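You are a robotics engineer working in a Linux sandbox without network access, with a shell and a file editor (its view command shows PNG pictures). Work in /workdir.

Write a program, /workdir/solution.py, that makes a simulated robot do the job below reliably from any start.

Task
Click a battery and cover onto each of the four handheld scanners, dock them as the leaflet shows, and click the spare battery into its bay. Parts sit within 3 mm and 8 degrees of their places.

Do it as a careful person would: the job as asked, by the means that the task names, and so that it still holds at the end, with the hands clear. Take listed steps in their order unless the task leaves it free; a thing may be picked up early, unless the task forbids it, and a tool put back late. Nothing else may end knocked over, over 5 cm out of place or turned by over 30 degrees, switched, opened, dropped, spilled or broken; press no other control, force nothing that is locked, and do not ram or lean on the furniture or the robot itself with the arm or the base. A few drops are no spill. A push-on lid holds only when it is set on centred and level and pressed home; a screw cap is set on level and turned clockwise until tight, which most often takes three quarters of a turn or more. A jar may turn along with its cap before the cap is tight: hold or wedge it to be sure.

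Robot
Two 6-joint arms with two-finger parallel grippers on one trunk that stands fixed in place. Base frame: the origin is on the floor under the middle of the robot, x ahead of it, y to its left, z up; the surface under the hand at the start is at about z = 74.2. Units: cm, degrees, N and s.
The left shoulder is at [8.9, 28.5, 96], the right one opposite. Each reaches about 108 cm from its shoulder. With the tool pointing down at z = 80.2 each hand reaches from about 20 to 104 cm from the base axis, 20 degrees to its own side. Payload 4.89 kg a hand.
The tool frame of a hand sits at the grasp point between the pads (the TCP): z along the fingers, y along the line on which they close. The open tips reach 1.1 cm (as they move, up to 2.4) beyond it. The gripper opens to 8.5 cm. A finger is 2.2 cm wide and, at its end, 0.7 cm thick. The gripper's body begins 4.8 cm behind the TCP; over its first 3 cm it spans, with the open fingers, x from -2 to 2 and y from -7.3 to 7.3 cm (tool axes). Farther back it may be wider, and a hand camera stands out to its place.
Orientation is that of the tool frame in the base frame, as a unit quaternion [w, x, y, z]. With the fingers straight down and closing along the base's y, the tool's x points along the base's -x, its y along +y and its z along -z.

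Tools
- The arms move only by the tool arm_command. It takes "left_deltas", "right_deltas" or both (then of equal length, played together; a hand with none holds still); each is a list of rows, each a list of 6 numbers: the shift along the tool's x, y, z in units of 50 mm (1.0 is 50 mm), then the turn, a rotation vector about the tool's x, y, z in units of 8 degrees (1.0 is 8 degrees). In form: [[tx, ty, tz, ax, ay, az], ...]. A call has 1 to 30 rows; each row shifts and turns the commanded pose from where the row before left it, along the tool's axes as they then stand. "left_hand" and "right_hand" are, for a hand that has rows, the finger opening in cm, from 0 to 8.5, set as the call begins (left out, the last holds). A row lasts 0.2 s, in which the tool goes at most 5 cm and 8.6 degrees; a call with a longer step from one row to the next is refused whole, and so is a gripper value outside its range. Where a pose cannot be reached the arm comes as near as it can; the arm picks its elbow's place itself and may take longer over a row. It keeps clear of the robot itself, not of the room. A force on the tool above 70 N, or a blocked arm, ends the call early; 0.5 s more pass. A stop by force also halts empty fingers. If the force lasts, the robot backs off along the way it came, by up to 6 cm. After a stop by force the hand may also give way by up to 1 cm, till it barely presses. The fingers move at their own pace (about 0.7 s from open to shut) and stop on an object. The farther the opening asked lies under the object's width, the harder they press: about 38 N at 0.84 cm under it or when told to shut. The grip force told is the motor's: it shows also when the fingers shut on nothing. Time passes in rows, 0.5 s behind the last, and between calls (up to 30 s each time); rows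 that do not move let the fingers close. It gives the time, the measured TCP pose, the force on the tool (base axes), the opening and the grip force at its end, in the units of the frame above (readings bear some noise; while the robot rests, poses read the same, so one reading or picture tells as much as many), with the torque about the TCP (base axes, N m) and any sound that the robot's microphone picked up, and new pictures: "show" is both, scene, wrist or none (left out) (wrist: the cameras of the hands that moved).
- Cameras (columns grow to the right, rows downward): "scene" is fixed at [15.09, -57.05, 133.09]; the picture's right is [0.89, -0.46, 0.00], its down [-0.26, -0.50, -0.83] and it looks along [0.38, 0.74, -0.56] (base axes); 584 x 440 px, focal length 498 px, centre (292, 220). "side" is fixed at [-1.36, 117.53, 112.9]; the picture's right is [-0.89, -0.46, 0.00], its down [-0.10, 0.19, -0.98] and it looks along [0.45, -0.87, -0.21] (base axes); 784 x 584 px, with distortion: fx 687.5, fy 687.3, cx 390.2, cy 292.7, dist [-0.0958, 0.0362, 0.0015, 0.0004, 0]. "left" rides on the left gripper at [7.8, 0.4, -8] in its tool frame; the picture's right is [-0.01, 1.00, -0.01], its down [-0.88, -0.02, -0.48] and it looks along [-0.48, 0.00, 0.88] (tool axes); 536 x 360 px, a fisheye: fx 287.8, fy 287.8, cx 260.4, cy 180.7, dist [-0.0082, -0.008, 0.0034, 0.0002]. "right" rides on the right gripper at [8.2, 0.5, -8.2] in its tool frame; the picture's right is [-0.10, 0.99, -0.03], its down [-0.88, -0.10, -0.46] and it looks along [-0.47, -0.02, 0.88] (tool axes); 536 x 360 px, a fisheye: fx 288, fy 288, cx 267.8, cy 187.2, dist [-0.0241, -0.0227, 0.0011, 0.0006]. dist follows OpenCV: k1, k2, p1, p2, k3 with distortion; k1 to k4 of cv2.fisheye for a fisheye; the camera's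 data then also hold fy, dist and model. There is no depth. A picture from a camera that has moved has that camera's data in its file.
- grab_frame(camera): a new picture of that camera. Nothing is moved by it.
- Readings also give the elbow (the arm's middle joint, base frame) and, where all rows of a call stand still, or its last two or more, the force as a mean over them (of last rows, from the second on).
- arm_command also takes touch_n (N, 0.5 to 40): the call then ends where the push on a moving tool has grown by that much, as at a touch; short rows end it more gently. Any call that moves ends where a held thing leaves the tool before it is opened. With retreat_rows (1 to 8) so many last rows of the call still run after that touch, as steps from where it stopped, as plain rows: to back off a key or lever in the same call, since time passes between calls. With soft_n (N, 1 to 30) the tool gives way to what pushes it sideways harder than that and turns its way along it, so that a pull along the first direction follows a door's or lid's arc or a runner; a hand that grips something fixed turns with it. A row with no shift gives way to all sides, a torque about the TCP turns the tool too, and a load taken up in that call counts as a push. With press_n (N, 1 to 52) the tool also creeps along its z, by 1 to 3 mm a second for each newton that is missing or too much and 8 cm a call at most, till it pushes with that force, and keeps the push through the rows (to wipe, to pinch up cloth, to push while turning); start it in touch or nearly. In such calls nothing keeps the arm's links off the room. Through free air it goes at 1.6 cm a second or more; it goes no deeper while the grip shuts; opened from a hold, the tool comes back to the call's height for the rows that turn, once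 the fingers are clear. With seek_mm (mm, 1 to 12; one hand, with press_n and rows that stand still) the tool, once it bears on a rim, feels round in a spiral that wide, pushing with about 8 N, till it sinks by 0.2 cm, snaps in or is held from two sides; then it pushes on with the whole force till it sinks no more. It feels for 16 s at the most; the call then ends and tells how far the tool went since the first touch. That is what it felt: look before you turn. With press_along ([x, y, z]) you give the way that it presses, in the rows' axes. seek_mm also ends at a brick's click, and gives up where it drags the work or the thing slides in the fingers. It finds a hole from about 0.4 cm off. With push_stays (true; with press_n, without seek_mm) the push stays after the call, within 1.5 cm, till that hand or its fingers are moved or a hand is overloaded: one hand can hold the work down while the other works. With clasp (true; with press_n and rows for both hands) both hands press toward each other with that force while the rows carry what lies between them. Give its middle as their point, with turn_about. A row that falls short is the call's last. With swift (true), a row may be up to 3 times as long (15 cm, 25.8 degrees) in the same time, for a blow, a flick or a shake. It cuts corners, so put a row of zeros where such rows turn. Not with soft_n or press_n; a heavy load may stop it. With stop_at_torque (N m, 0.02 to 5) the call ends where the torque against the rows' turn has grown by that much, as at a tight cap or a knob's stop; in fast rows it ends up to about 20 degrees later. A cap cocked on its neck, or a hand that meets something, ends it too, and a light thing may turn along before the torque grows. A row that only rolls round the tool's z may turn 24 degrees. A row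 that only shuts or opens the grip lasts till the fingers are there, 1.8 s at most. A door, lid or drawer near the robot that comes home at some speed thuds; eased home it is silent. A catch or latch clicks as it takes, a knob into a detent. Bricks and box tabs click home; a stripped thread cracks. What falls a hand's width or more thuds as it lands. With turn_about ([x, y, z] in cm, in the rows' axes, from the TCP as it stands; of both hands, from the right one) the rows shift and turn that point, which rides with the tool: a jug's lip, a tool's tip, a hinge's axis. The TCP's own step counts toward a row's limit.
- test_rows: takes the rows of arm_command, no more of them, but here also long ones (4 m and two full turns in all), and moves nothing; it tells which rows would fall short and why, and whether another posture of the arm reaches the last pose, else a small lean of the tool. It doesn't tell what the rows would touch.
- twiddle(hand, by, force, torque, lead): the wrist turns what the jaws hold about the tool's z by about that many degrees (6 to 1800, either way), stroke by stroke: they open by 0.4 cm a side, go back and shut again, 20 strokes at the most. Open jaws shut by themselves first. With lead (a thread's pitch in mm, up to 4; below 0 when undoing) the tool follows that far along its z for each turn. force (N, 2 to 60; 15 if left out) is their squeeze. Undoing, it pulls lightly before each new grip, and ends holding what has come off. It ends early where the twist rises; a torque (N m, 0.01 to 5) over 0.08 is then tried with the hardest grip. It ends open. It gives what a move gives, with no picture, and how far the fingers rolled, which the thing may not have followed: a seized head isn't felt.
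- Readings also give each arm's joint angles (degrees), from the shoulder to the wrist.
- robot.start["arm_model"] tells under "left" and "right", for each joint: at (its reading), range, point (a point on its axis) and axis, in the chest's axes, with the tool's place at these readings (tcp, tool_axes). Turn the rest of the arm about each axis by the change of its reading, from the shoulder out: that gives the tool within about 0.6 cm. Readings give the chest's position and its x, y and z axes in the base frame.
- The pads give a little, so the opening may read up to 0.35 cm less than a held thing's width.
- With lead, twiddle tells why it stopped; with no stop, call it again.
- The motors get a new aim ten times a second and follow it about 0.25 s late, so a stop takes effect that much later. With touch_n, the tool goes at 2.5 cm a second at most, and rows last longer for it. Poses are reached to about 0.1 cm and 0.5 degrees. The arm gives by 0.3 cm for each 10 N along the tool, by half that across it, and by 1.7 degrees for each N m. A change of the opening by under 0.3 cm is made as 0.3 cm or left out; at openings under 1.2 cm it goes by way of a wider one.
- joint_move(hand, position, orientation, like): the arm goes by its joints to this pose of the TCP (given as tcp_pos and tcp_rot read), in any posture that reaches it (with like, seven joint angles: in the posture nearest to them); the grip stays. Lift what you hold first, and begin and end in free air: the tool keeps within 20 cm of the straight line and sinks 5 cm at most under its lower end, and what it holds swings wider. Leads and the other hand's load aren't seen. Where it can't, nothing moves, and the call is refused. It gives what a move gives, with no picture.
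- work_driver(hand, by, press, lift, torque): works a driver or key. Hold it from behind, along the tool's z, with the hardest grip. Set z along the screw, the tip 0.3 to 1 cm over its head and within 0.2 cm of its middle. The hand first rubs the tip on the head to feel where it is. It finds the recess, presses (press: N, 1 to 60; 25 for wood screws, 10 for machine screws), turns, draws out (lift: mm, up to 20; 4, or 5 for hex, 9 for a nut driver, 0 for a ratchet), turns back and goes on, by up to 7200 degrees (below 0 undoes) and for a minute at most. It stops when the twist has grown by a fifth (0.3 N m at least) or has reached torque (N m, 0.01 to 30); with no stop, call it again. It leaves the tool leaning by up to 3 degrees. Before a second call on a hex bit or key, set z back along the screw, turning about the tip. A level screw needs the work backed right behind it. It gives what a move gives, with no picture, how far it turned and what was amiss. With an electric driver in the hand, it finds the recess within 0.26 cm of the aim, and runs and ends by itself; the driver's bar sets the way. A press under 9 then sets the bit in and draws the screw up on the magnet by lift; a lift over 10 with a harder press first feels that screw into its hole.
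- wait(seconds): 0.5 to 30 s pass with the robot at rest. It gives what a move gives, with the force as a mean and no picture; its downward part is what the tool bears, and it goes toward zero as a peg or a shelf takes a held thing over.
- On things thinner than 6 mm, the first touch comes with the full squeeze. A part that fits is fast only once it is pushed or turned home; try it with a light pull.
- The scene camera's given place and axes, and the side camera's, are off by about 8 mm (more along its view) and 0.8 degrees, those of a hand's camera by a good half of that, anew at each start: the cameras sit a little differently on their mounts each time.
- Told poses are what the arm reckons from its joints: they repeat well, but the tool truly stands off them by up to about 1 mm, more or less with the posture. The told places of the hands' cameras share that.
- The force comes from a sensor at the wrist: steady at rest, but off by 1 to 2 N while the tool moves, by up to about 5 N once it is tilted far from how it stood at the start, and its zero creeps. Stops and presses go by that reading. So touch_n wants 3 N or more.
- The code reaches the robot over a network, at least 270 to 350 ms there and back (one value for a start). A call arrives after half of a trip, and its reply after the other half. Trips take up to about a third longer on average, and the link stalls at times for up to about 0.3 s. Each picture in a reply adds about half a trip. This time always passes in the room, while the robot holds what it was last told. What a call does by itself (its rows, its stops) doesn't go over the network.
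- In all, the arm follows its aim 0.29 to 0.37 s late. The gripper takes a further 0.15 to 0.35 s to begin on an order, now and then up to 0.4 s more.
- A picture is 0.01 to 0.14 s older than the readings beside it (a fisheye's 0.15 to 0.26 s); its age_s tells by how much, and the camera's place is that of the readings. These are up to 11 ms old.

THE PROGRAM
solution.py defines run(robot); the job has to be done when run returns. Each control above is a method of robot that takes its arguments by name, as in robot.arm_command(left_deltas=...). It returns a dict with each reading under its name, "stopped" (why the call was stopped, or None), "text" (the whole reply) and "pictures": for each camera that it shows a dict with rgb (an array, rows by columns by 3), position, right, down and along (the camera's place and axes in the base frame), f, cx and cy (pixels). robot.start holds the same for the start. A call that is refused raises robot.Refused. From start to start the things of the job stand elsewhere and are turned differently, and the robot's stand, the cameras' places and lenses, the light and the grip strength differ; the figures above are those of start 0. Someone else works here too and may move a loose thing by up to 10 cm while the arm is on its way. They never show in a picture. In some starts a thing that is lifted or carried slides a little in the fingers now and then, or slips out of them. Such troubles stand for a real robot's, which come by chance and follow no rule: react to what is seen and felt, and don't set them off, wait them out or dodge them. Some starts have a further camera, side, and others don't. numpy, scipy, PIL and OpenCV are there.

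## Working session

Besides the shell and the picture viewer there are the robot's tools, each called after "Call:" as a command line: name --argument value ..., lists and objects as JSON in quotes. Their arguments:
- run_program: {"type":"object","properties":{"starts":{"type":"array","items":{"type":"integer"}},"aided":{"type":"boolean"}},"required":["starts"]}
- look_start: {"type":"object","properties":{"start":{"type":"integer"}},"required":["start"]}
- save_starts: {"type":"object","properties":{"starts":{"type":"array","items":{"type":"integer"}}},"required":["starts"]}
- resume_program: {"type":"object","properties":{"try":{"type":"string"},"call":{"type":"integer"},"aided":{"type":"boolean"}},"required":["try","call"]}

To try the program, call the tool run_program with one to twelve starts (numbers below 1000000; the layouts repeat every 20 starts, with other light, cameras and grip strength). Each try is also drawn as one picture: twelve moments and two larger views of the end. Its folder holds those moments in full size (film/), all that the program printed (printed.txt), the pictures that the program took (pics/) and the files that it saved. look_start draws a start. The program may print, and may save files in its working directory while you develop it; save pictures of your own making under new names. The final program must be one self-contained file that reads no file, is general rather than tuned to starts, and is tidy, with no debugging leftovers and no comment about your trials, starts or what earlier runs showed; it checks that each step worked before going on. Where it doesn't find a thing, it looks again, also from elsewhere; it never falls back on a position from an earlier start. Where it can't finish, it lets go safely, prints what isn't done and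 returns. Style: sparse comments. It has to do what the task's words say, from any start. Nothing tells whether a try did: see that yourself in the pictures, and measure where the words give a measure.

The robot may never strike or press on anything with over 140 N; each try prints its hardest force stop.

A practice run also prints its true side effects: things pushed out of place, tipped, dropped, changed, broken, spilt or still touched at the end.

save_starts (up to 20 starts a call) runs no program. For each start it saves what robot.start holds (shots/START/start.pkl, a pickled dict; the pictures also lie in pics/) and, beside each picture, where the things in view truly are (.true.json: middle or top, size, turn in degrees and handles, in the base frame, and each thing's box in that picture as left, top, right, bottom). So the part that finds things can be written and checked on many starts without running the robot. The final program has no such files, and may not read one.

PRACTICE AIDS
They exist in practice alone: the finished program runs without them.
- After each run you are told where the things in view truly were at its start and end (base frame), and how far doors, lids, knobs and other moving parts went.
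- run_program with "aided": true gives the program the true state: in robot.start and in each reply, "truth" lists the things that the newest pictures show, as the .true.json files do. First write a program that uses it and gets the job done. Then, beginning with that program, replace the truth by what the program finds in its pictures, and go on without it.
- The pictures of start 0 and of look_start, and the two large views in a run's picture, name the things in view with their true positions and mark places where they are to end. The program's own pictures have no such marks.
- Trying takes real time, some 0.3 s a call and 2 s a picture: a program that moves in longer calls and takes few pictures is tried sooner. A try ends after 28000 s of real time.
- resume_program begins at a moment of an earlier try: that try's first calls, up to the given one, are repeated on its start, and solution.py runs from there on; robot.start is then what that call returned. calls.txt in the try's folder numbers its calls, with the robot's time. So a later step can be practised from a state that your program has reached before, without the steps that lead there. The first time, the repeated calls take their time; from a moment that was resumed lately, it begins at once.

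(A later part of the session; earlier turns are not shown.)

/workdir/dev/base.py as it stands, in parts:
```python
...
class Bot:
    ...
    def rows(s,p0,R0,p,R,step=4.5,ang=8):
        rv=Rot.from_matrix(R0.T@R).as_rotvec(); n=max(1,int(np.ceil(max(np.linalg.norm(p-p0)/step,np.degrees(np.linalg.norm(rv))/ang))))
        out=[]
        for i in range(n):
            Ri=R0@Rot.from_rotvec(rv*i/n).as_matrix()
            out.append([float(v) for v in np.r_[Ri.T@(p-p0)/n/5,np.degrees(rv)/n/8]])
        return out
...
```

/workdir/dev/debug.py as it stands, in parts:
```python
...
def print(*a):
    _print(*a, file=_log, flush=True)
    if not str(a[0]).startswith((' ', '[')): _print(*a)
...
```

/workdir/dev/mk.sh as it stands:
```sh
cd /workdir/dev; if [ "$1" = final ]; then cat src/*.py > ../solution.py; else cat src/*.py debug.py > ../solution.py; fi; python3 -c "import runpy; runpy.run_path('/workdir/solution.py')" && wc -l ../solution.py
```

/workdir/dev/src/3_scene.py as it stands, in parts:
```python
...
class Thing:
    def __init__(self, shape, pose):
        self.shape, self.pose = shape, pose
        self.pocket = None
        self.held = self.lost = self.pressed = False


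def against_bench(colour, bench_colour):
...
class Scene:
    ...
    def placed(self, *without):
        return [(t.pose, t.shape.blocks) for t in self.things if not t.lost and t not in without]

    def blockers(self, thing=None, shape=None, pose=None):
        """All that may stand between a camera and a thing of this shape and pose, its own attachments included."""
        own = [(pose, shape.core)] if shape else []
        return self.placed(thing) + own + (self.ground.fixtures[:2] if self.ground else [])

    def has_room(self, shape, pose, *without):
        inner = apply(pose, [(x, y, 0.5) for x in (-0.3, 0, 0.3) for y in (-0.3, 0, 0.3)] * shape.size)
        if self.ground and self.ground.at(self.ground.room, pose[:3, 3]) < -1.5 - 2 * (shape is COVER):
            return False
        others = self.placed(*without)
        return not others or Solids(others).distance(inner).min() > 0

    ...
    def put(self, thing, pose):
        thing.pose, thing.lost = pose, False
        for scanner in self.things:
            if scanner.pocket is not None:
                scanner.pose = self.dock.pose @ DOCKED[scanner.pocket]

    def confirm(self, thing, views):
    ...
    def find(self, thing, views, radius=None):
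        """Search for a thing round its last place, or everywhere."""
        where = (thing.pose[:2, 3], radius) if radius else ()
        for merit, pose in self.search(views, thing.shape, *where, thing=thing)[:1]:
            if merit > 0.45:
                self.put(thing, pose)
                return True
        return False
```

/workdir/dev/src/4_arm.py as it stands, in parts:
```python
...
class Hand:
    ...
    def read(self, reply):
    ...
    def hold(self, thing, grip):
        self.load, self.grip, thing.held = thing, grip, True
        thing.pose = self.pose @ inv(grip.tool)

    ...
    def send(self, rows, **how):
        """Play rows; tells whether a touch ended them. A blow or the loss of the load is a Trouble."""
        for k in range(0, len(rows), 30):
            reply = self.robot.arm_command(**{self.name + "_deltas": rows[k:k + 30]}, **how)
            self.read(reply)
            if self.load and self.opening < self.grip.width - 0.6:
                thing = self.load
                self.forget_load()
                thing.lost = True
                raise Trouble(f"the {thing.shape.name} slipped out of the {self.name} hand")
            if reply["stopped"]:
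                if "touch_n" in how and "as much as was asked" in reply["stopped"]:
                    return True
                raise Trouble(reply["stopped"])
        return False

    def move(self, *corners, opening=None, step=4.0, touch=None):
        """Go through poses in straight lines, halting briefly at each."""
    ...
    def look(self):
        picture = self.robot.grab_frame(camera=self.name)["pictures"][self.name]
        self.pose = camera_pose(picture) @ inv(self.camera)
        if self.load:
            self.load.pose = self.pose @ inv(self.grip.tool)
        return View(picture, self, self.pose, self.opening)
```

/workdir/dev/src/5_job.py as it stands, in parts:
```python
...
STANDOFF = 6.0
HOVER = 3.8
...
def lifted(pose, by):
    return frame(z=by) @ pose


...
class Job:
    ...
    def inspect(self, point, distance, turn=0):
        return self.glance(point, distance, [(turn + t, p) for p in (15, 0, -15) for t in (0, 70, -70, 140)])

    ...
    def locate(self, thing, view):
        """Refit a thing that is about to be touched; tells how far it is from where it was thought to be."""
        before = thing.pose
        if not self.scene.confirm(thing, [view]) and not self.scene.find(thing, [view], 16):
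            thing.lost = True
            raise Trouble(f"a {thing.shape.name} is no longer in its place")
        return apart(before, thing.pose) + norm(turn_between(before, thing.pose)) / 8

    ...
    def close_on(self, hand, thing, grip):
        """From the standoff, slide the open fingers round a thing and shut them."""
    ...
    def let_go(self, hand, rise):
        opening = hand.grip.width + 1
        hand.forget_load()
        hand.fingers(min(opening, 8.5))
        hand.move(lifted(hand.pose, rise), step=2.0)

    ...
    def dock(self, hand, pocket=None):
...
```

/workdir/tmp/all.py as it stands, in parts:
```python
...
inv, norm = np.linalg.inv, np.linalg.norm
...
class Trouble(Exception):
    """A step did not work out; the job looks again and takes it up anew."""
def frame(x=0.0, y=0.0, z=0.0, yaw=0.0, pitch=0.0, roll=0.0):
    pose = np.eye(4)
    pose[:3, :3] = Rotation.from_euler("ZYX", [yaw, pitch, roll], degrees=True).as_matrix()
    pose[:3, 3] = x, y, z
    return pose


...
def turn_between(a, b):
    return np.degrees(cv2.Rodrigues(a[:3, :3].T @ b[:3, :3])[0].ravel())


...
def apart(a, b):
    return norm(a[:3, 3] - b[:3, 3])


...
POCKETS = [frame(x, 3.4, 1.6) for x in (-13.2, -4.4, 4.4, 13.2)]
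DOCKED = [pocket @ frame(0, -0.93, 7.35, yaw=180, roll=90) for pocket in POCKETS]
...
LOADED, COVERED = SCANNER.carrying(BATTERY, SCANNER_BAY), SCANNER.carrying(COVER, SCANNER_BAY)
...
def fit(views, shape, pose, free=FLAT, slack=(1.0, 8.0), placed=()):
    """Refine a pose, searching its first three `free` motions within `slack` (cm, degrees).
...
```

```bash
cd /workdir/dev; cat src/5_job.py; cat debug.py
```

```text
# ---------------------------------------------------------------- the job

STANDOFF = 6.0
HOVER = 3.8
NEVER = 1e3
FLIPS = (frame(), frame(yaw=180))
FITTED = {SCANNER: LOADED, LOADED: COVERED, DOCK: STOCKED}
TAKES = {SCANNER: BATTERY, LOADED: COVER, DOCK: BATTERY}


def lifted(pose, by):
    return frame(z=by) @ pose


def bay(target):
    return target.pose @ (SPARE_BAY if target.shape is DOCK else SCANNER_BAY)


def cheapest(options):
    """The option with the least cost, which is its first entry."""
    return min(options, key=lambda option: option[0])


def vantage(point, distance, yaw, pitch, loaded=False):
    """The tool pose from which its camera sees a point past the fingers and what they hold."""
    off_axis = np.radians(8 if loaded else 22)
    behind = frame(distance * np.sin(off_axis) - 8, 0, 8 - distance * np.cos(off_axis))
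    return frame(*point, yaw) @ DOWN @ frame(pitch=pitch) @ behind


class Job:
    def __init__(self, robot):
        self.hands = [Hand(robot, "left"), Hand(robot, "right")]
        self.middle = np.mean([hand.pose[1, 3] for hand in self.hands])
        self.scene = Scene()
        self.surveyed = False
        self.rounds = 0

    # getting about

    def other(self, hand):
        return self.hands[hand is self.hands[0]]

    def airspace(self, hand):
        other = self.other(hand)
        return Space(self.scene, balls=other.balls(other.pose[None], other.outline())[0], floor=FLOOR - 1.6)

    def travel(self, hand, goal, opening=None, alone=True):
        other = self.other(hand)
        if alone and apart(other.pose, other.park) > 2:
            self.travel(other, other.park, alone=False)
        hand.move(*hand.route(goal, self.airspace(hand), opening), opening=opening)

    def strain(self, hand, poses, local, space, margin=0.0):
        """The cost of working at some poses: it grows near the end of the reach and near other things."""
        poses = np.array(poses)
        leeway = hand.leeway(poses).min()
        if leeway < 0.7:
            return NEVER
        clearance = space.clearance(hand.balls(poses, local)).min() - margin
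        return NEVER if clearance < -0.2 else max(0, 3 - leeway) + 8 * max(0, 0.7 - clearance)

    def back_off(self):
        for hand in self.hands:
            if self.airspace(hand).clearance(hand.balls(hand.pose[None], hand.outline()))[0] < 0.5:
                away = lifted(hand.pose, 5) if hand.load else hand.pose @ frame(z=-STANDOFF)
                hand.move(hand.raised(away, 0))

    # looking

    def glance(self, point, distance, angles, hands=None):
        """A view of a point, from the first of the (turn, pitch) angles that a hand can take."""
        hands = hands or [hand for hand in self.hands if hand.load] or self.hands
        space = Space(self.scene, floor=FLOOR - 1.6)
        for (turn, pitch), hand in itertools.product(angles, sorted(hands, key=lambda h: norm(point - h.base))):
            bearing = np.degrees(np.arctan2(*(point - hand.base)[1::-1])) + 12 * hand.side
            pose = vantage(point, distance, bearing + turn, pitch, hand.load)
            if self.strain(hand, [pose], hand.outline(), space, margin=1.5) < NEVER:
                self.travel(hand, pose)
                return [hand.look()]
        return []

    def inspect(self, point, distance, turn=0):
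        return self.glance(point, distance, [(turn + t, p) for p in (15, 0, -15) for t in (0, 70, -70, 140)])

    def overview(self):
        """Pictures of the whole bench, each time from somewhere else."""
        x, spread = ((70, 0), (60, 7), (76, -6))[self.rounds % 3]
        self.rounds += 1
        views = []
        for hand in self.hands:
            for y in (35 + spread, 13 + spread):
                pose = vantage((x, self.middle + hand.side * y, self.scene.bench), 43.3, 90 * hand.side, 15)
                self.travel(hand, hand.raised(pose, 0))
                views.append(hand.look())
        return views

    def survey(self):
        """Find all the things, map the bench and calibrate the hands' cameras."""
        scene, views = self.scene, []
        scene.things, scene.ground = [], None
        for _ in range(3):
            views += self.overview()
            for shape in (DOCK, SCANNER, BATTERY):
                scene.discover(views[-4:], shape)
            if all(len(scene.all(shape)) == WANTED[shape] for shape in (DOCK, SCANNER, BATTERY)):
                break
        else:
            raise Trouble("the dock, four scanners and five batteries are not all in sight")
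        scene.ground = Ground(views, scene)
        centre, close = np.median([t.pose[:3, 3] for t in scene.all(SCANNER)], 0), []
        for hand in self.hands[::-1]:
            for turn, pitch in ((0, 25), (-100, 0), (100, 0), (0, -15)):
                angles = [(turn * share, pitch - less) for share in (1, 0.7) for less in (0, 10, 20)]
                close += self.glance(centre + (3, 8 * hand.side, 0), 29, angles, [hand])
        calibrate(views + close, scene.things)
        for _ in range(3):
            scene.ground = Ground(views, scene)
            self.find_covers(views[-4:])
            if len(scene.all(COVER)) == WANTED[COVER]:
                scene.ground, self.surveyed = Ground(views, scene), True
                return
            views += self.overview()
        raise Trouble("not all four covers are in sight")

    def find_covers(self, views):
        """Covers are as dark as tape, crate and shadows, so a doubtful one gets a closer look."""
        scene, tried = self.scene, []
        for merit, pose in scene.search(views, COVER):
            if len(scene.all(COVER)) == WANTED[COVER]:
                break
            if not scene.has_room(COVER, pose) or any(apart(pose, other) < 3 for other in tried):
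                continue
            tried.append(pose)
            if merit < 0.75:
                found = scene.search(self.inspect(pose[:3, 3], 21), COVER, pose[:2, 3], 8)
                merit, pose = found[0] if found else (0, None)
            if merit > 0.5:
                scene.things.append(Thing(COVER, pose))

    def locate(self, thing, view):
        """Refit a thing that is about to be touched; tells how far it is from where it was thought to be."""
        before = thing.pose
        if not self.scene.confirm(thing, [view]) and not self.scene.find(thing, [view], 16):
            thing.lost = True
            raise Trouble(f"a {thing.shape.name} is no longer in its place")
        return apart(before, thing.pose) + norm(turn_between(before, thing.pose)) / 8

    def hunt(self, thing):
        """Look for a lost thing round its last place, then all over the bench."""
        point = np.r_[thing.pose[:2, 3], self.scene.bench]
        for distance, turn in ((32, 0), (38, 80), (38, -80)):
            if self.scene.find(thing, self.inspect(point, distance, turn), 20):
                return
        views = self.overview()
        for other in self.scene.things:
            if not (other.lost or other.held or other.pocket is not None):
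                self.scene.confirm(other, views)
        if not self.scene.find(thing, views):
            raise Trouble(f"a {thing.shape.name} is nowhere to be seen")

    def check_grip(self, hand, view):
        """See how the load really sits in the fingers."""
        thing, grip = hand.load, hand.grip
        placed = self.scene.blockers(thing, thing.shape, thing.pose)
        near, far = (fit([view], thing.shape, thing.pose, grip.free, slack, placed) for slack in ((0.4, 4), (1.5, 20)))
        pose, support, _ = far if far[1] > near[1] + 0.04 else near
        if support < 0.55:
            raise Trouble(f"cannot make out how the {thing.shape.name} sits in the {hand.name} hand")
        hand.hold(thing, Grip(inv(pose) @ hand.pose, grip.width, grip.play))

    # weighing the ways to do a step

    def pick_costs(self, thing, extra=()):
        space = Space(self.scene, thing, extra=extra)
        costs = {}
        for hand, grip in itertools.product(self.hands, GRIPS[thing.shape.kind]):
            tool = thing.pose @ grip.tool
            poses = [tool, tool @ frame(z=-STANDOFF), lifted(tool, STANDOFF)]
            costs[hand, grip] = (grip.cost + self.strain(hand, poses, outline(grip.opening), space)
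                                 + 0.02 * apart(tool, hand.park))
        return costs

    def seat_cost(self, hand, shape, grip, seat, space):
        tool = seat @ grip.tool
        return self.strain(hand, [tool, lifted(tool, HOVER + 0.5)], outline(grip.width + 1, shape, grip), space)

    def bay_cost(self, hand, shape, grip, target, space):
        return cheapest((self.seat_cost(hand, shape, grip, bay(target) @ flip, space), flip) for flip in FLIPS)

    def ghosts(self):
        """The scanners as they will stand in the dock."""
        return [(self.scene.dock.pose @ seat, COVERED.blocks) for seat in DOCKED]

    def pairings(self, kind, targets):
        """For each target a part, with the hand and grip for it, such that the whole costs least."""
        parts, table = self.scene.all(kind), {}
        picks = {(part, late): self.pick_costs(part, self.ghosts() if late else ())
                 for part in parts for late in {target.shape is DOCK for target in targets}}
        for target in targets:
            late = target.shape is DOCK
            space = Space(self.scene, target, extra=self.ghosts() if late else ())
            seats = {(hand, grip): self.bay_cost(hand, kind, grip, target, space)[0]
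                     for hand, grip in itertools.product(self.hands, GRIPS[kind])}
            for part in parts:
                cost, hand, grip = cheapest((picks[part, late][way] + seats[way], *way) for way in seats)
                cost = min(cost, NEVER) + 0.03 * apart(part.pose, target.pose)
                awkward = target if min(seats.values()) >= NEVER else part
                table[part, target] = (cost, part, target, hand, grip, awkward)
        rows, columns = linear_sum_assignment([[table[part, target][0] for target in targets] for part in parts])
        return [table[parts[row], targets[column]] for row, column in zip(rows, columns)]

    def pocket_costs(self, hand, grips):
        """For each free pocket, the cheapest of the grips with which the hand docks a scanner there."""
        scene = self.scene
        space, taken = Space(scene, scene.dock), {thing.pocket for thing in scene.things}
        return {k: cheapest((grip.cost + self.seat_cost(hand, COVERED, grip, scene.dock.pose @ seat, space), grip)
                            for grip in grips) for k, seat in enumerate(DOCKED) if k not in taken}

    def meeting(self, giver, grip, end_grip):
        """The cost and the pose of a scanner in the air where one hand can pass it to the other."""
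        taker, scene = self.other(giver), self.scene
        a, b = grip.tool[:3, 2], end_grip.tool[:3, 2]
        basis = np.eye(4)
        basis[:3, :3] = unit(a - b), np.cross(unit(a + b), unit(a - b)), unit(a + b)
        along = apply(inv(scene.ground.front), scene.dock.pose[:3, 3])[0]
        space, options = Space(scene, floor=FLOOR - 1.6), []
        held, empty = outline(grip.width, COVERED, grip), outline(8)
        for aside, depth, height, swing in itertools.product((0, -12, 12, -24, 24), (15, 10), (11.5, 16), (0, -20, 20)):
            point = apply(scene.ground.front, (along + aside, depth, height))
            pose = frame(*point, swing - 90 * giver.side, roll=180) @ basis
            give, take = pose @ grip.tool, pose @ end_grip.tool
            cost = abs(aside) / 12 + (15 - depth) / 3 + (height - 11.5) / 2 + abs(swing) / 20
            cost += self.strain(giver, [give, give @ frame(z=-8)], held, space, margin=1.0)
            cost += self.strain(taker, [take, take @ frame(z=-8)], empty, space, margin=1.0)
            options.append((cost, pose))
            if cost < 0.5:
                break
        return cheapest(options)

    # the steps

    def close_on(self, hand, thing, grip):
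        """From the standoff, slide the open fingers round a thing and shut them."""
        tool = thing.pose @ grip.tool
        standoff = tool @ frame(z=-STANDOFF)
        hand.move(standoff)
        if not hand.move(tool, touch=6):
            hand.fingers(0)
            if abs(hand.opening - grip.width) < 0.4:
                return
            hand.fingers(grip.opening)
        hand.move(standoff)
        raise Trouble(f"the {hand.name} hand missed the {thing.shape.name}")

    def pick(self, hand, thing, grip):
        self.travel(hand, thing.pose @ grip.tool @ frame(z=-STANDOFF), grip.opening)
        if self.locate(thing, hand.look()) > 1.2:
            return
        self.close_on(hand, thing, grip)
        hand.hold(thing, grip)
        thing.pressed = False
        hand.move(lifted(hand.pose, STANDOFF), step=2.0)

    def let_go(self, hand, rise):
        opening = hand.grip.width + 1
        hand.forget_load()
        hand.fingers(min(opening, 8.5))
        hand.move(lifted(hand.pose, rise), step=2.0)

    def set_down(self, hand):
        """Lay the load on a free spot of the bench that both arms reach well."""
        scene, thing, grip = self.scene, hand.load, hand.grip
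        ground, space = scene.ground, Space(scene)
        points = ground.grid[::3, ::3].reshape(-1, 3)
        points = points[ground.at(ground.room, points) > 4]
        points = points[space.solids.distance(points) > 3.5]
        reach = np.max([norm(points - h.base, axis=1) for h in self.hands], 0)
        size = thing.shape.size
        rim = np.array(list(itertools.product((-0.5, 0, 0.5), np.linspace(-0.5, 0.5, 7), (0.3,)))) * size
        options = []
        for k, yaw in itertools.product(np.argsort(reach)[:500], range(0, 360, 30)):
            pose = frame(*points[k], yaw)
            around = apply(pose, rim)
            room = min(space.solids.distance(around).min(), ground.at(ground.room, around).min())
            if room > 1.5 and len(options) < 300:
                cost = self.seat_cost(hand, thing.shape, grip, pose, space)
                if cost < NEVER:
                    options.append((cost + 0.15 * max(reach[k], 78) + 2 * max(0, 3.5 - room), pose))
        if not options:
            raise Trouble(f"no free spot for the {thing.shape.name}")
        pose = cheapest(options)[1]
        self.travel(hand, lifted(pose @ grip.tool, STANDOFF))
        hand.move(lifted(pose @ grip.tool, -0.6), touch=5)
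        self.let_go(hand, STANDOFF)
        thing.pose = pose

    def relocate(self, thing):
        cost, (hand, grip) = cheapest((cost, way) for way, cost in self.pick_costs(thing).items())
        if cost >= NEVER:
            raise Trouble(f"no hand can take a {thing.shape.name} where it lies")
        self.pick(hand, thing, grip)
        if hand.load:
            self.set_down(hand)

    def fetch(self, kind, targets):
        """Pick up the part for one of the targets."""
        spare = [self.scene.dock] if kind is BATTERY and self.scene.dock not in targets else []
        cost, part, target, hand, grip, awkward = cheapest(
            pairing for pairing in self.pairings(kind, targets + spare) if pairing[2] in targets)
        if cost >= NEVER:
            return self.relocate(awkward)
        self.pick(hand, part, grip)
        if hand.load:
            self.insert(hand, [target])

    def insert(self, hand, targets):
        """Click the part in the hand into the bay of one of the targets."""
        scene, part = self.scene, hand.load
        cost, flip, target = cheapest((*self.bay_cost(hand, part.shape, hand.grip, t, Space(scene, t)), t)
                                      for t in targets)
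        if cost >= NEVER:
            return self.set_down(hand)
        self.travel(hand, lifted(bay(target) @ flip @ hand.grip.tool, HOVER))
        view, grip = hand.look(), hand.grip
        self.check_grip(hand, view)
        if self.locate(target, view) > 1.2 or apart(grip.tool, hand.grip.tool) > 1:
            return
        tool = bay(target) @ flip @ hand.grip.tool
        hand.clicked = False
        hand.move(lifted(tool, 1.9 if part.shape is COVER else 1.0), step=1.0, touch=6)
        if hand.move(lifted(tool, -0.6), step=0.3, touch=6) and hand.pose[2, 3] < tool[2, 3] + 0.6:
            hand.push(tool[2, 3] - 0.25)
        if not hand.clicked and abs(hand.pose[2, 3] - tool[2, 3] + 0.1) > 0.35:
            hand.move(lifted(tool, HOVER), step=1.0)
            target.lost = True
            raise Trouble(f"the {part.shape.name} does not go into its bay")
        self.let_go(hand, HOVER)
        part.pose = bay(target)
        self.conclude(hand, part, target)

    def conclude(self, hand, part, target):
        """Book a part that has clicked, and see that it sits in its place."""
        if hand.clicked:
            self.scene.things.remove(part)
            target.shape = FITTED[target.shape]
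        view = hand.look()
        self.locate(target, view)
        if not hand.clicked:
            self.locate(part, view)

    def press_home(self, part, target):
        """Press on a part that lies loose in its bay with shut fingers."""
        space, top = Space(self.scene, part, target), lifted(part.pose, part.shape.size[2])
        options = []
        for hand, yaw, lean in itertools.product(self.hands, range(0, 360, 45), (0, 15, -15)):
            tool = top @ frame(yaw=yaw) @ DOWN @ frame(pitch=lean) @ frame(z=-tip_depth(0))
            cost = self.strain(hand, [tool, lifted(tool, HOVER)], outline(0), space)
            options.append((cost + abs(lean) / 4 + 0.02 * apart(tool, hand.pose), hand, tool))
        cost, hand, tool = cheapest(options)
        part.pressed = True
        if cost >= NEVER:
            return
        self.travel(hand, lifted(tool, HOVER), 0.0)
        hand.clicked = False
        if hand.move(lifted(tool, -0.6), step=0.4, touch=6):
            hand.push(tool[2, 3] - 0.5)
        hand.move(lifted(tool, HOVER + 2), step=2.0, opening=8.0)
        self.conclude(hand, part, target)

    def fetch_scanner(self, scanners):
        """Pick up the scanner that is hardest to get at once others stand in the dock, and pass it on."""
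        pockets = {hand: self.pocket_costs(self.other(hand), END_GRIPS) for hand in self.hands}
        free, table = list(pockets[self.hands[0]]), {}
        for scanner in scanners:
            picks = self.pick_costs(scanner)
            for k in free:
                cost, *way = cheapest((cost + pockets[hand][k][0], hand, grip) for (hand, grip), cost in picks.items())
                table[scanner, k] = (min(cost, NEVER), scanner, k, *way)
        rows, columns = linear_sum_assignment([[table[scanner, k][0] for k in free] for scanner in scanners])
        plans = [table[scanners[row], free[column]] for row, column in zip(rows, columns)]

        def urgency(plan):
            later = self.pick_costs(plan[1], self.ghosts())[plan[3], plan[4]]
            return later - self.pick_costs(plan[1])[plan[3], plan[4]] > 2

        cost, scanner, k, hand, grip = min(plans, key=lambda plan: (not urgency(plan), plan[0]))
        if cost >= NEVER:
            return self.relocate(scanner)
        self.pick(hand, scanner, grip)
        if hand.load:
            self.pass_on(hand, k)

    def pass_on(self, giver, pocket=None):
        """The other hand takes the scanner by its top end, and docks it."""
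        taker, scanner = self.other(giver), giver.load
        pockets = self.pocket_costs(taker, END_GRIPS)
        cost, end_grip = pockets.get(pocket) or cheapest(pockets.values())
        strain, pose = self.meeting(giver, giver.grip, end_grip)
        if cost + strain >= NEVER:
            return self.set_down(giver)
        self.travel(giver, pose @ giver.grip.tool)
        self.travel(taker, scanner.pose @ end_grip.tool @ frame(z=-8), 8.0, alone=False)
        self.check_grip(giver, giver.look())
        self.close_on(taker, scanner, end_grip)
        giver.forget_load()
        taker.hold(scanner, end_grip)
        giver.fingers(8.0)
        giver.move(giver.pose @ frame(z=-8))
        self.dock(taker, pocket)

    def dock(self, hand, pocket=None):
        scene, scanner = self.scene, hand.load
        pockets = self.pocket_costs(hand, [hand.grip])
        if pocket is None or pockets[pocket][0] >= NEVER:
            pocket = min(pockets, key=lambda k: pockets[k][0])
        self.travel(hand, lifted(scene.dock.pose @ DOCKED[pocket] @ hand.grip.tool, HOVER + 0.5))
        view, grip = hand.look(), hand.grip
        self.check_grip(hand, view)
        if self.locate(scene.dock, view) > 1.2 or norm(turn_between(grip.tool, hand.grip.tool)) > 4:
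            return
        tool = scene.dock.pose @ DOCKED[pocket] @ hand.grip.tool
        # With its foot against the pocket's back wall, a scanner does not tip back under the battery's weight.
        foot = scene.dock.pose @ POCKETS[pocket]
        snug = foot @ frame(y=0.28, roll=2) @ inv(foot) @ tool
        hand.move(lifted(tool, 3.6), step=1.0)
        if not hand.move(lifted(tool, 0.5), step=0.5, touch=8):
            hand.move(lifted(snug, 0.5))
            hand.move(lifted(snug, -0.8), step=0.3, touch=8)
        if hand.pose[2, 3] - tool[2, 3] > 0.6:
            hand.move(lifted(tool, HOVER + 0.5), step=1.0)
            raise Trouble("the scanner did not go down into its pocket")
        self.let_go(hand, STANDOFF)
        scanner.pocket = pocket
        scene.put(scene.dock, scene.dock.pose)

    def step(self):
        """Do the next thing; True when nothing is left."""
        scene = self.scene
        if not self.surveyed:
            return self.survey()
        for thing in scene.things:
            if thing.lost:
                return self.hunt(thing)
        lying = [t for t in scene.all(SCANNER) if t.pocket is None]
        hand = next((hand for hand in self.hands if hand.load), None)
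        for shape in (SCANNER, LOADED, COVERED, DOCK):
            targets = [t for t in lying + [scene.dock] if t.shape is shape]
            if not targets:
                continue
            if hand and hand.load.shape is TAKES.get(shape):
                return self.insert(hand, targets)
            if hand and hand.load.shape is shape is COVERED:
                return self.dock(hand) if hand.grip.by_end else self.pass_on(hand)
            if hand:
                return self.set_down(hand)
            for part, target in itertools.product(scene.all(TAKES.get(shape)), targets):
                if apart(part.pose, bay(target)) < 0.4 and askew(part.pose, target.pose) < 6 and not part.pressed:
                    return self.press_home(part, target)
            if shape is not COVERED:
                return self.fetch(TAKES[shape], targets)
            cost, spare, *_ = self.pairings(BATTERY, [scene.dock])[0]
            return self.relocate(spare) if cost >= NEVER else self.fetch_scanner(targets)
        return True

    def work(self):
        setbacks = 0
        for _ in range(120):
            try:
                if setbacks:
                    self.back_off()
                if self.step():
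                    return True
            except Trouble as trouble:
                print(trouble)
                setbacks += 1
                if setbacks > 5:
                    break
        return False

    def withdraw(self):
        for hand in self.hands:
            self.travel(hand, hand.park, alone=False)


def run(robot):
    job = Job(robot)
    print("done" if job.work() else "not done")
    job.withdraw()


# ---- development instrumentation (not part of the final program)
import pickle, time, traceback
_log = open('log.txt', 'w'); _print = print
def print(*a):
    _print(*a, file=_log, flush=True)
    if not str(a[0]).startswith((' ', '[')): _print(*a)
np.set_printoptions(precision=2, suppress=True, linewidth=200)
_S = dict(n=0, truth=None, job=None, clock=0)
_N = {'charging dock': DOCK, 'handheld scanner': SCANNER, 'scanner battery': BATTERY, 'battery cover': COVER}
_SH = dict(BATTERY=BATTERY, COVER=COVER, SCANNER=SCANNER, DOCK=DOCK, LOADED=LOADED, COVERED=COVERED, STOCKED=STOCKED)
def _name(sh): return next((k for k, v in globals().items() if v is sh and k.isupper()), sh.name)
def _p(t): return f"{_name(t.shape)}({t.pose[0,3]:.1f},{t.pose[1,3]:.1f},{heading(t.pose):.0f})"
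def _a(x):
    if isinstance(x, Thing): return _p(x)
    if isinstance(x, Hand): return x.name
    if isinstance(x, Shape): return _name(x)
    if isinstance(x, Grip): return f"grip(w{x.width},p{x.play},lean{x.lean:.0f},c{x.cost:.1f})"
    if isinstance(x, list): return '[' + ' '.join(map(_a, x)) + ']'
    return str(x) if isinstance(x, (int, float)) else '.'
def _err(t):
    c = apply(t.pose, (0, 0, {DOCK: 2.1, BATTERY: .65, COVER: .83, SCANNER: 1.1}[t.shape.kind]))
    T = [u for u in _S['truth'] or [] if _N.get(u['name']) is t.shape.kind]
    if not T: return ''
    u = min(T, key=lambda u: norm(c - u['centre'])); m = 180 if t.shape.symmetric else 360
    return f"err {c - u['centre']} yaw {(heading(t.pose) - u['yaw'] + m / 2) % m - m / 2:.1f} tilt {u.get('tilt')}"
class _Robot:
    def __init__(s, r): s.r = r; s.start = r.start; s.calls = 0
    def __getattr__(s, k):
        f = getattr(s.r, k)
        def g(**kw):
            o = f(**kw); s.calls += 1
            if o.get('truth'): _S['truth'] = o['truth']
            if 'clock' in o: _S['clock'] = o['clock']
            if k == 'grab_frame': _S['pic'] = o['pictures'][kw['camera']]
            elif kw.get('touch_n') and (o['stopped'] or o.get('heard')) or o['stopped'] or o.get('heard', 'snap') != 'snap':
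                h = 'left' if 'left_deltas' in kw else 'right'
                print(f"      #{s.calls} touch_n={kw.get('touch_n')} z={o[h+'_tcp_pos'][2]} F={o[h+'_wrist_force']} op={o[h+'_opening']} heard={o.get('heard')}", '' if 'as much as was asked' in str(o['stopped']) else o['stopped'])
            return o
        return g
def _wrap(cls, name, after=None):
    f = getattr(cls, name)
    def g(self, *a, **k):
        if not after: print(f"[{_S['clock']:.0f}s #{_S['r'].calls}] {name}", *map(_a, a))
        r = f(self, *a, **k)
        if after: after(self, r, *a)
        return r
    setattr(cls, name, g)
for _n in 'survey hunt pick set_down relocate insert pass_on dock press_home overview inspect flip_over settle'.split():
    if hasattr(Job, _n): _wrap(Job, _n)
def _look(h, v):
    _S['n'] += 1; j = _S['job']; v.number = _S['n']
    d = dict(_S['pic']); d.update(tcp=h.pose, opening=h.opening, hand=h.name, truth=_S['truth'], mount=h.mount_error, call=_S['r'].calls,
        things=[(_name(t.shape), t.pose, t.held, t.lost, t.pocket) for t in j.scene.things], grip=h.grip and h.grip.tool,
        cams={g.name: g.camera for g in j.hands}, mounts={g.name: g.mount_error for g in j.hands})
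    pickle.dump(d, open(f"v{_S['n']:03d}.pkl", 'wb'))
    if j.scene.ground and j.scene.ground is not _S.get('g'):
        _S['g'] = j.scene.ground; pickle.dump(j.scene.ground.__dict__, open('ground.pkl', 'wb'))
_wrap(Hand, 'look', _look)
_wrap(Hand, 'nudge', lambda h, r, *a: print(f"      #{_S['r'].calls} nudge", h.pose[:3, 3], h.force, h.clicked))
_fit = fit
def fit(*a, **k):
    r = _fit(*a, **k); _S['fit0'] = _S.get('fit'); _S['fit'] = r[1:]; return r
def _conf(s, r, t, v): print(f"    v{_S['n']} confirm {_p(t)} {r} sup {_S['fit'][0]:.2f} shown {_S['fit'][1]:.2f}", _err(t))
_wrap(Scene, 'confirm', _conf)
_wrap(Scene, 'find', lambda s, r, t, *a: print(f"    v{_S['n']} FIND {_p(t)} {r}", _err(t)))
_wrap(Scene, 'search', lambda s, r, v, sh, *a: a and print(f"    v{_S['n']} search {_name(sh)}", [(round(float(m), 2), *p[:2, 3].round(1).tolist(), round(heading(p))) for m, p in r[:3]]))
_cg = Job.check_grip
def _check(self, h, v, *a):
    g = h.grip
    try: return _cg(self, h, v, *a)
    finally:
        if h.load:
            d = g.tool @ inv(h.grip.tool)
            print(f"    v{_S['n']} grip {_name(h.load.shape)} shift {d[:3,3]} turn {turn_between(np.eye(4), d)} sup {_S['fit0'][0]:.2f}/{_S['fit'][0]:.2f} shown {_S['fit'][1]:.2f}", _err(h.load) if h.load.shape.kind is not SCANNER else '')
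Job.check_grip = _check
_init = Job.__init__
def _ji(self, r): _S['job'] = self; _init(self, r)
Job.__init__ = _ji
_run = run
def run(robot):
    _S['r'] = r = _Robot(robot); r.Refused = robot.Refused; t = time.process_time()
    try: _run(r)
    except Exception: print(traceback.format_exc())
    print('tilts', [(t['centre'], t['tilt']) for t in _S['truth'] or [] if t['name'] == 'handheld scanner'])
    print('cpu', round(time.process_time() - t), 'calls', r.calls, 'pics', _S['n'], 'clock', _S['clock'])
```

```bash
cd /workdir/dev; cat off.py crop.py res.py ex7.py; ls ../runs | tail -40; ls ../runs/015_start201 | head -60
```

```text
import sys,glob,pickle,json,re,types,time
sys.path.insert(0,'/workdir/dev')
src=''.join(open(f).read() for f in sorted(glob.glob('/workdir/dev/src/*.py')))
exec(compile(src,'/workdir/tmp/all.py','exec')); open('/workdir/tmp/all.py','w').write(src)
from montage import montage
np.set_printoptions(precision=2,suppress=True,linewidth=200)
NAMES={'charging dock':DOCK,'handheld scanner':SCANNER,'scanner battery':BATTERY,'battery cover':COVER}
class FakeHand:
    def __init__(s,n): s.name=n; s.mount_error=np.zeros(6)
def survey_set(s):
    d=sorted(glob.glob(f'/workdir/runs/0??_start{s}'))
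    d=[x for x in d if glob.glob(x+'/r6.pkl')][0]
    H={'l':FakeHand('left'),'r':FakeHand('right')}; V={}; T=[]
    for h in 'lr':
        for i in range(7):
            p=pickle.load(open(f'{d}/{h}{i}.pkl','rb')); V[h+str(i)]=View(p,H[h],p['tcp'],p['opening'])
            for t in p['truth']:
                if t['name'] in NAMES and not any(np.hypot(*(np.array(t['centre'][:2])-o['centre'][:2]))<1 for o in T): T.append(t)
    bench=np.mean([t['centre'][2]-{DOCK:2.1,SCANNER:1.1,BATTERY:0.65,COVER:0.83}[NAMES[t['name']]] for t in T])
    return V,[(NAMES[t['name']],frame(*t['centre'][:2],bench,t['yaw'])) for t in T],bench,H
def yaw_err(a,b,shape):
    m=180 if shape.symmetric else 360
    return (heading(a)-heading(b)+m/2)%m-m/2
def draw(view,items,k=2,placed=(),gain=1.0):
    im=cv2.resize(np.clip(view.image[...,::-1]*gain,0,255).astype(np.uint8),None,fx=k,fy=k,interpolation=cv2.INTER_CUBIC)
    for shape,pose in items:
        e=Edges(view,shape,pose,view.solids(placed),0)
        if e.shown==0: continue
        o=e.offsets(2)
        for uv,d in zip(e.uv,o):
            c=(0,0,255) if not np.isfinite(d) else (0,255,0) if abs(d)<0.8+0.03*e.scale else (255,0,255)
            cv2.circle(im,tuple(np.rint(((uv+0.5)*k-0.5)*16).astype(int)),16,c,-1,cv2.LINE_AA,4)
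    return im
def loadv(run,n):
    d=pickle.load(open(glob.glob(f'/workdir/runs/{run}/v{n:03d}.pkl')[0],'rb'))
    h=FakeHand(d['hand']); h.mount_error=d['mount']
    v=View(d,h,d['tcp'],d['opening']); sc=Scene()
    for nm,pose,held,lost,pocket in d['things']:
        t=Thing(globals().get(nm) or {x.name:x for x in WANTED}[nm],pose); t.held,t.lost,t.pocket=held,lost,pocket; sc.things.append(t)
    g=glob.glob(f'/workdir/runs/{run}/ground.pkl')
    if g: sc.ground=Ground.__new__(Ground); sc.ground.__dict__.update(pickle.load(open(g[0],'rb')))
    v.truth=d['truth']; v.d=d
    return v,sc
from off import *
# crop.py cols scale gain marks x0 y0 x1 y1 run:n ...
cols,k,gain,marks=int(sys.argv[1]),float(sys.argv[2]),float(sys.argv[3]),int(sys.argv[4]); x0,y0,x1,y1=map(int,sys.argv[5:9]); ims=[]
for a in sys.argv[9:]:
    r,n=a.split(':'); v,sc=loadv(r,int(n))
    im=draw(v,[(t.shape,t.pose) for t in sc.things if not t.lost and (marks==1 or t.held)] if marks else [],k=k,placed=[(t.pose,t.shape.core) for t in sc.things if not t.lost],gain=gain)
    ims.append(im[int(y0*k):int(y1*k),int(x0*k):int(x1*k)])
montage(ims,cols,'../tmp/m1.png',1,sys.argv[9:])
from off import *
import base64,zlib,os
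# res.py RUN n [extra.py] : build a solution.py that goes on from look n of a run
run,n=sys.argv[1],int(sys.argv[2]); d=pickle.load(open(f'../runs/{run}/v{n:03d}.pkl','rb'))
S=dict(things=d['things'],grip=d['grip'],hand=d['hand'],call=d['call'],n=n,ground=pickle.load(open(f'../runs/{run}/ground.pkl','rb')),cam={},mount={},loads=d.get('loads'))
if 'cams' in d: S['cam'],S['mount']=d['cams'],d['mounts']
else:
  for f in sorted(glob.glob(f'../runs/{run}/v*.pkl')):
    p=pickle.load(open(f,'rb')); S['cam'][p['hand']]=inv(p['tcp'])@camera_pose(p); S['mount'][p['hand']]=p['mount']
blob=base64.b85encode(zlib.compress(pickle.dumps(S),9)).decode()
out=src+open('debug.py').read()+f'''
import base64,zlib
_R=pickle.loads(zlib.decompress(base64.b85decode({blob!r})))
def _resume(self, r):
    _S['job']=self; r.calls=_R['call']; _S['n']=_R['n']
    st=r.start=dict(r.wait(seconds=0.5)); st['pictures']={{h:dict(position=[0,0,0],right=[1,0,0],down=[0,1,0],along=[0,0,1]) for h in _R['cam']}}
    st['arm_model']={ {h:dict(point=[list(map(float,m['point'][0]))]) for h,m in pickle.load(open('../shots/0/start.pkl','rb'))['arm_model'].items() if h in ('left','right')} }
    _init(self, r); sc=self.scene; self.surveyed=True
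    sc.ground=Ground.__new__(Ground); sc.ground.__dict__.update(_R['ground'])
    for h in self.hands: h.camera,h.mount_error=_R['cam'][h.name],_R['mount'][h.name]
    for nm,pose,held,lost,pocket in _R['things']:
        t=Thing(globals()[nm],pose); t.lost,t.pocket=lost,pocket; sc.things.append(t)
        if held:
            h=self.hands[_R['hand']=='right']; w=float(abs(_R['grip'][:3,1])@t.shape.size); w=min(t.shape.size,key=lambda s:abs(s-h.opening))
            h.hold(t,Grip(_R['grip'],w,1.8))
    self.middle=sc.dock.pose[1,3]
Job.__init__=_resume
'''+(open(sys.argv[3]).read() if len(sys.argv)>3 else '')
open('../solution.py','w').write(out); print('call',d['call'],len(out))
def _run(robot):
    job=Job(robot); scene=job.scene; hand=next(h for h in job.hands if h.load); scanner=hand.load; grip0=hand.grip
    pocket=int(np.argmin([apart(scene.dock.pose@p,scanner.pose) for p in POCKETS]))
    def state(tag):
        T=robot.grab_frame(camera=hand.name)['truth']; t=min([t for t in T if t['name']=='handheld scanner'],key=lambda t:norm(t['centre']-foot[:3,3]))
        D=[t for t in T if t['name']=='charging dock'][0]
        return f"{tag} {t['tilt']} {apply(inv(frame(*D['centre'],D['yaw'])),t['centre'])[1]:.2f} {hand.force}"
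    for a,b,op in ((0,0,1),(-1,-1,1),(-1.7,-1.7,1),(4,-1,1),(4,0,1),(4,-1.7,1),(-1,-1,0),(0,0,0),(1,1,0)):
        view=hand.look(); job.check_grip(hand,view); job.locate(scene.dock,view); grip=hand.grip
        seat=scene.dock.pose@DOCKED[pocket]; tool=seat@grip.tool; foot=scene.dock.pose@POCKETS[pocket]
        lean=lambda a,y=0: foot@frame(y=y,roll=a)@inv(foot)@tool
        hand.move(lifted(tool,3.6),step=1.0)
        hand.move(lifted(tool,0.4),step=0.5,touch=8)
        hand.move(lifted(lean(a),0.4))
        hand.move(lifted(lean(a),-0.8),step=0.3,touch=8); dz=hand.pose[2,3]-lean(a)[2,3]
        if a!=b: hand.move(lifted(lean(b),dz-0.1))
        s1=state('held')
        hand.forget_load()
        if not op: hand.fingers(5.2); hand.fingers(5.55); hand.fingers(5.9)
        hand.fingers(6.6); hand.move(lifted(hand.pose,4),step=2); s2=state('open')
        view=hand.look(); pose,sup,shown=fit([view],COVERED,seat,(2,3,0,1,5),(0.7,6),scene.blockers(scanner,COVERED,seat))
        print(f'{a},{b},{op} dz {dz:.2f}',s1,s2,'seen',(inv(seat)@pose)[:3,3],turn_between(seat,pose),round(sup,2),round(shown,2))
        hand.move(pose@grip0.tool,touch=6); hand.fingers(0); hand.hold(scanner,grip0); hand.move(lifted(seat@grip0.tool,0.3)); hand.move(lifted(seat@grip0.tool,HOVER+.5),step=1)
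009_start108
009_start109
010_start110
010_start111
010_start112
010_start113
010_start114
010_start115
010_start116
010_start117
010_start118
010_start119
011_start11
012_start1
012_start11
012_start16
012_start9
013_start9
014_start1
014_start12
014_start16
014_start5
014_start8
014_start9
015_start200
015_start201
015_start202
015_start203
015_start204
015_start205
015_start206
015_start207
015_start208
015_start209
015_start210
015_start211
016_start202
017_start202
018_start206
019_start206
calls.txt
film
film.png
ground.pkl
log.txt
pics
printed.txt
solution.py
v001.pkl
v002.pkl
v003.pkl
v004.pkl
v005.pkl
v006.pkl
v007.pkl
v008.pkl
v009.pkl
v010.pkl
v011.pkl
v012.pkl
v013.pkl
v014.pkl
v015.pkl
v016.pkl
v017.pkl
v018.pkl
v019.pkl
v020.pkl
v021.pkl
v022.pkl
v023.pkl
v024.pkl
v025.pkl
v026.pkl
v027.pkl
v028.pkl
v029.pkl
v030.pkl
v031.pkl
v032.pkl
v033.pkl
v034.pkl
v035.pkl
v036.pkl
v037.pkl
v038.pkl
v039.pkl
v040.pkl
v041.pkl
v042.pkl
v043.pkl
v044.pkl
v045.pkl
v046.pkl
v047.pkl
v048.pkl
v049.pkl
v050.pkl
v051.pkl
v052.pkl
```

View /workdir/start0/pics/000_scene.png

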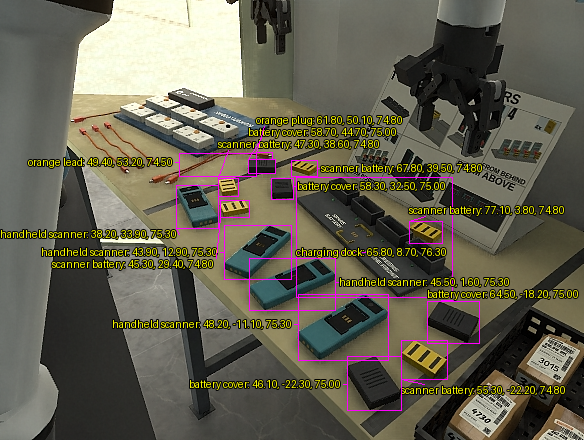

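```bash
cd /workdir/dev; cp -r src ../tmp/src_ctx4; python3 - <<'E'
import re
def sub(f,a,b,n=1):
    s=open(f).read(); assert s.count(a)>=1,(f,a); assert n!=1 or s.count(a)==1,(f,a,s.count(a)); open(f,'w').write(s.replace(a,b))
S='src/3_scene.py'; J='src/5_job.py'; A='src/4_arm.py'
sub(S,'''        self.pocket = None
        self.held = self.lost = self.pressed = False
''','''        self.pocket = None
        self.held = self.lost = self.pressed = False
        self.tried = []
''')
sub(S,'''    def blockers(self, thing=None, shape=None, pose=None):
        """All that may stand between a camera and a thing of this shape and pose, its own attachments included."""
        own = [(pose, shape.core)] if shape else []
        return self.placed(thing) + own + (self.ground.fixtures[:2] if self.ground else [])

    def has_room(self, shape, pose, *without):
''','''    def riders(self, thing):
        return [t for t in self.things if t.pocket is not None and thing is self.dock]

    def blockers(self, thing=None, shape=None, pose=None):
        """All that may stand between a camera and a thing of this shape and pose, what it carries included."""
        riders = self.riders(thing)
        own = [(pose, shape.core)] + [(pose @ DOCKED[t.pocket], t.shape.blocks) for t in riders] if shape else []
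        return self.placed(thing, *riders) + own + (self.ground.fixtures[:2] if self.ground else [])

    def has_room(self, shape, pose, thing=None):
''')
sub(S,"others = self.placed(*without)\n","others = self.placed(thing, *self.riders(thing))\n")
sub(S,'''        for scanner in self.things:
            if scanner.pocket is not None:
                scanner.pose = self.dock.pose @ DOCKED[scanner.pocket]
''','''        for scanner in self.riders(thing):
            scanner.pose = pose @ DOCKED[scanner.pocket]
''')
sub(S,"where = (thing.pose[:2, 3], radius) if radius else ()","where = (thing.pose[:2, 3], radius + thing.shape.size.max() / 2) if radius else ()")
sub(J,"self.scene.find(thing, [view], 16)","self.scene.find(thing, [view], 13)")
sub(J,'''            if self.scene.find(thing, self.inspect(point, distance, turn), 20):
                return
''','''            views = self.inspect(point, distance, turn)
            if self.scene.find(thing, views, 17):
                return
''')
sub(J,'''        tool = scene.dock.pose @ DOCKED[pocket] @ hand.grip.tool
        # With its foot against the pocket's back wall, a scanner does not tip back under the battery's weight.
        foot = scene.dock.pose @ POCKETS[pocket]
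        snug = foot @ frame(y=0.28, roll=2) @ inv(foot) @ tool
        hand.move(lifted(tool, 3.6), step=1.0)
        if not hand.move(lifted(tool, 0.5), step=0.5, touch=8):
            hand.move(lifted(snug, 0.5))
            hand.move(lifted(snug, -0.8), step=0.3, touch=8)
        if hand.pose[2, 3] - tool[2, 3] > 0.6:
            hand.move(lifted(tool, HOVER + 0.5), step=1.0)
            raise Trouble("the scanner did not go down into its pocket")
        self.let_go(hand, STANDOFF)
        scanner.pocket = pocket
        scene.put(scene.dock, scene.dock.pose)
''','''        tool, foot = scene.dock.pose @ DOCKED[pocket] @ hand.grip.tool, scene.dock.pose @ POCKETS[pocket]
        # A scanner that is let go leaning on the pocket's wall stays put; a free-standing one may topple and slide.
        leaning = foot @ frame(roll=-1.3) @ inv(foot) @ tool
        hand.move(lifted(tool, 3.6), step=1.0)
        if not hand.move(lifted(tool, 0.4), step=0.5, touch=8):
            hand.move(lifted(leaning, 0.4))
            hand.move(lifted(leaning, -0.8), step=0.3, touch=8)
        if hand.pose[2, 3] - tool[2, 3] > 0.6:
            hand.move(lifted(tool, HOVER + 0.5), step=1.0)
            raise Trouble("the scanner did not go down into its pocket")
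        self.let_go(hand, HOVER)
        scanner.pocket = pocket
        scene.put(scene.dock, scene.dock.pose)
        self.straighten(hand, scanner, grip)

    def straighten(self, hand, scanner, grip):
        """See that a docked scanner stands upright; if not, lift it for another try."""
        scene, view = self.scene, hand.look()
        self.locate(scene.dock, view)
        seat = scanner.pose
        pose, support, _ = fit([view], COVERED, seat, (2, 3, 0, 1, 5), (0.7, 6), scene.blockers(scanner, COVERED, seat))
        scanner.leans = abs(turn_between(seat, pose)[0] - 0.7) > 2
        print('  docked', (inv(seat) @ pose)[:3, 3], turn_between(seat, pose), support)
        if support > 0.6 and scanner.leans and len(scanner.tried) < 4:
            scanner.pose, scanner.pocket = pose, None
            self.close_on(hand, scanner, grip)
            hand.hold(scanner, grip)
            hand.move(lifted(seat @ grip.tool, 0.3), lifted(seat @ grip.tool, HOVER + 0.5), step=1.0)
''')
sub(J,'''        standoff = tool @ frame(z=-STANDOFF)
        hand.move(standoff)
''','''        standoff = tool @ frame(z=-STANDOFF)
        thing.tried.append((hand, grip))
        hand.move(standoff)
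''')
sub(J,'''                                 + 0.02 * apart(tool, hand.park))''','''                                 + 0.02 * apart(tool, hand.park) + 2 * thing.tried.count((hand, grip)))''')
sub(A,'''            reply = self.robot.arm_command(**{self.name + "_deltas": rows[k:k + 30]}, **how)
''','''            try:
                reply = self.robot.arm_command(**{self.name + "_deltas": rows[k:k + 30]}, **how)
            except self.robot.Refused as refusal:
                raise Trouble(str(refusal))
''')
E
bash mk.sh
```

```text
1517 ../solution.py
```

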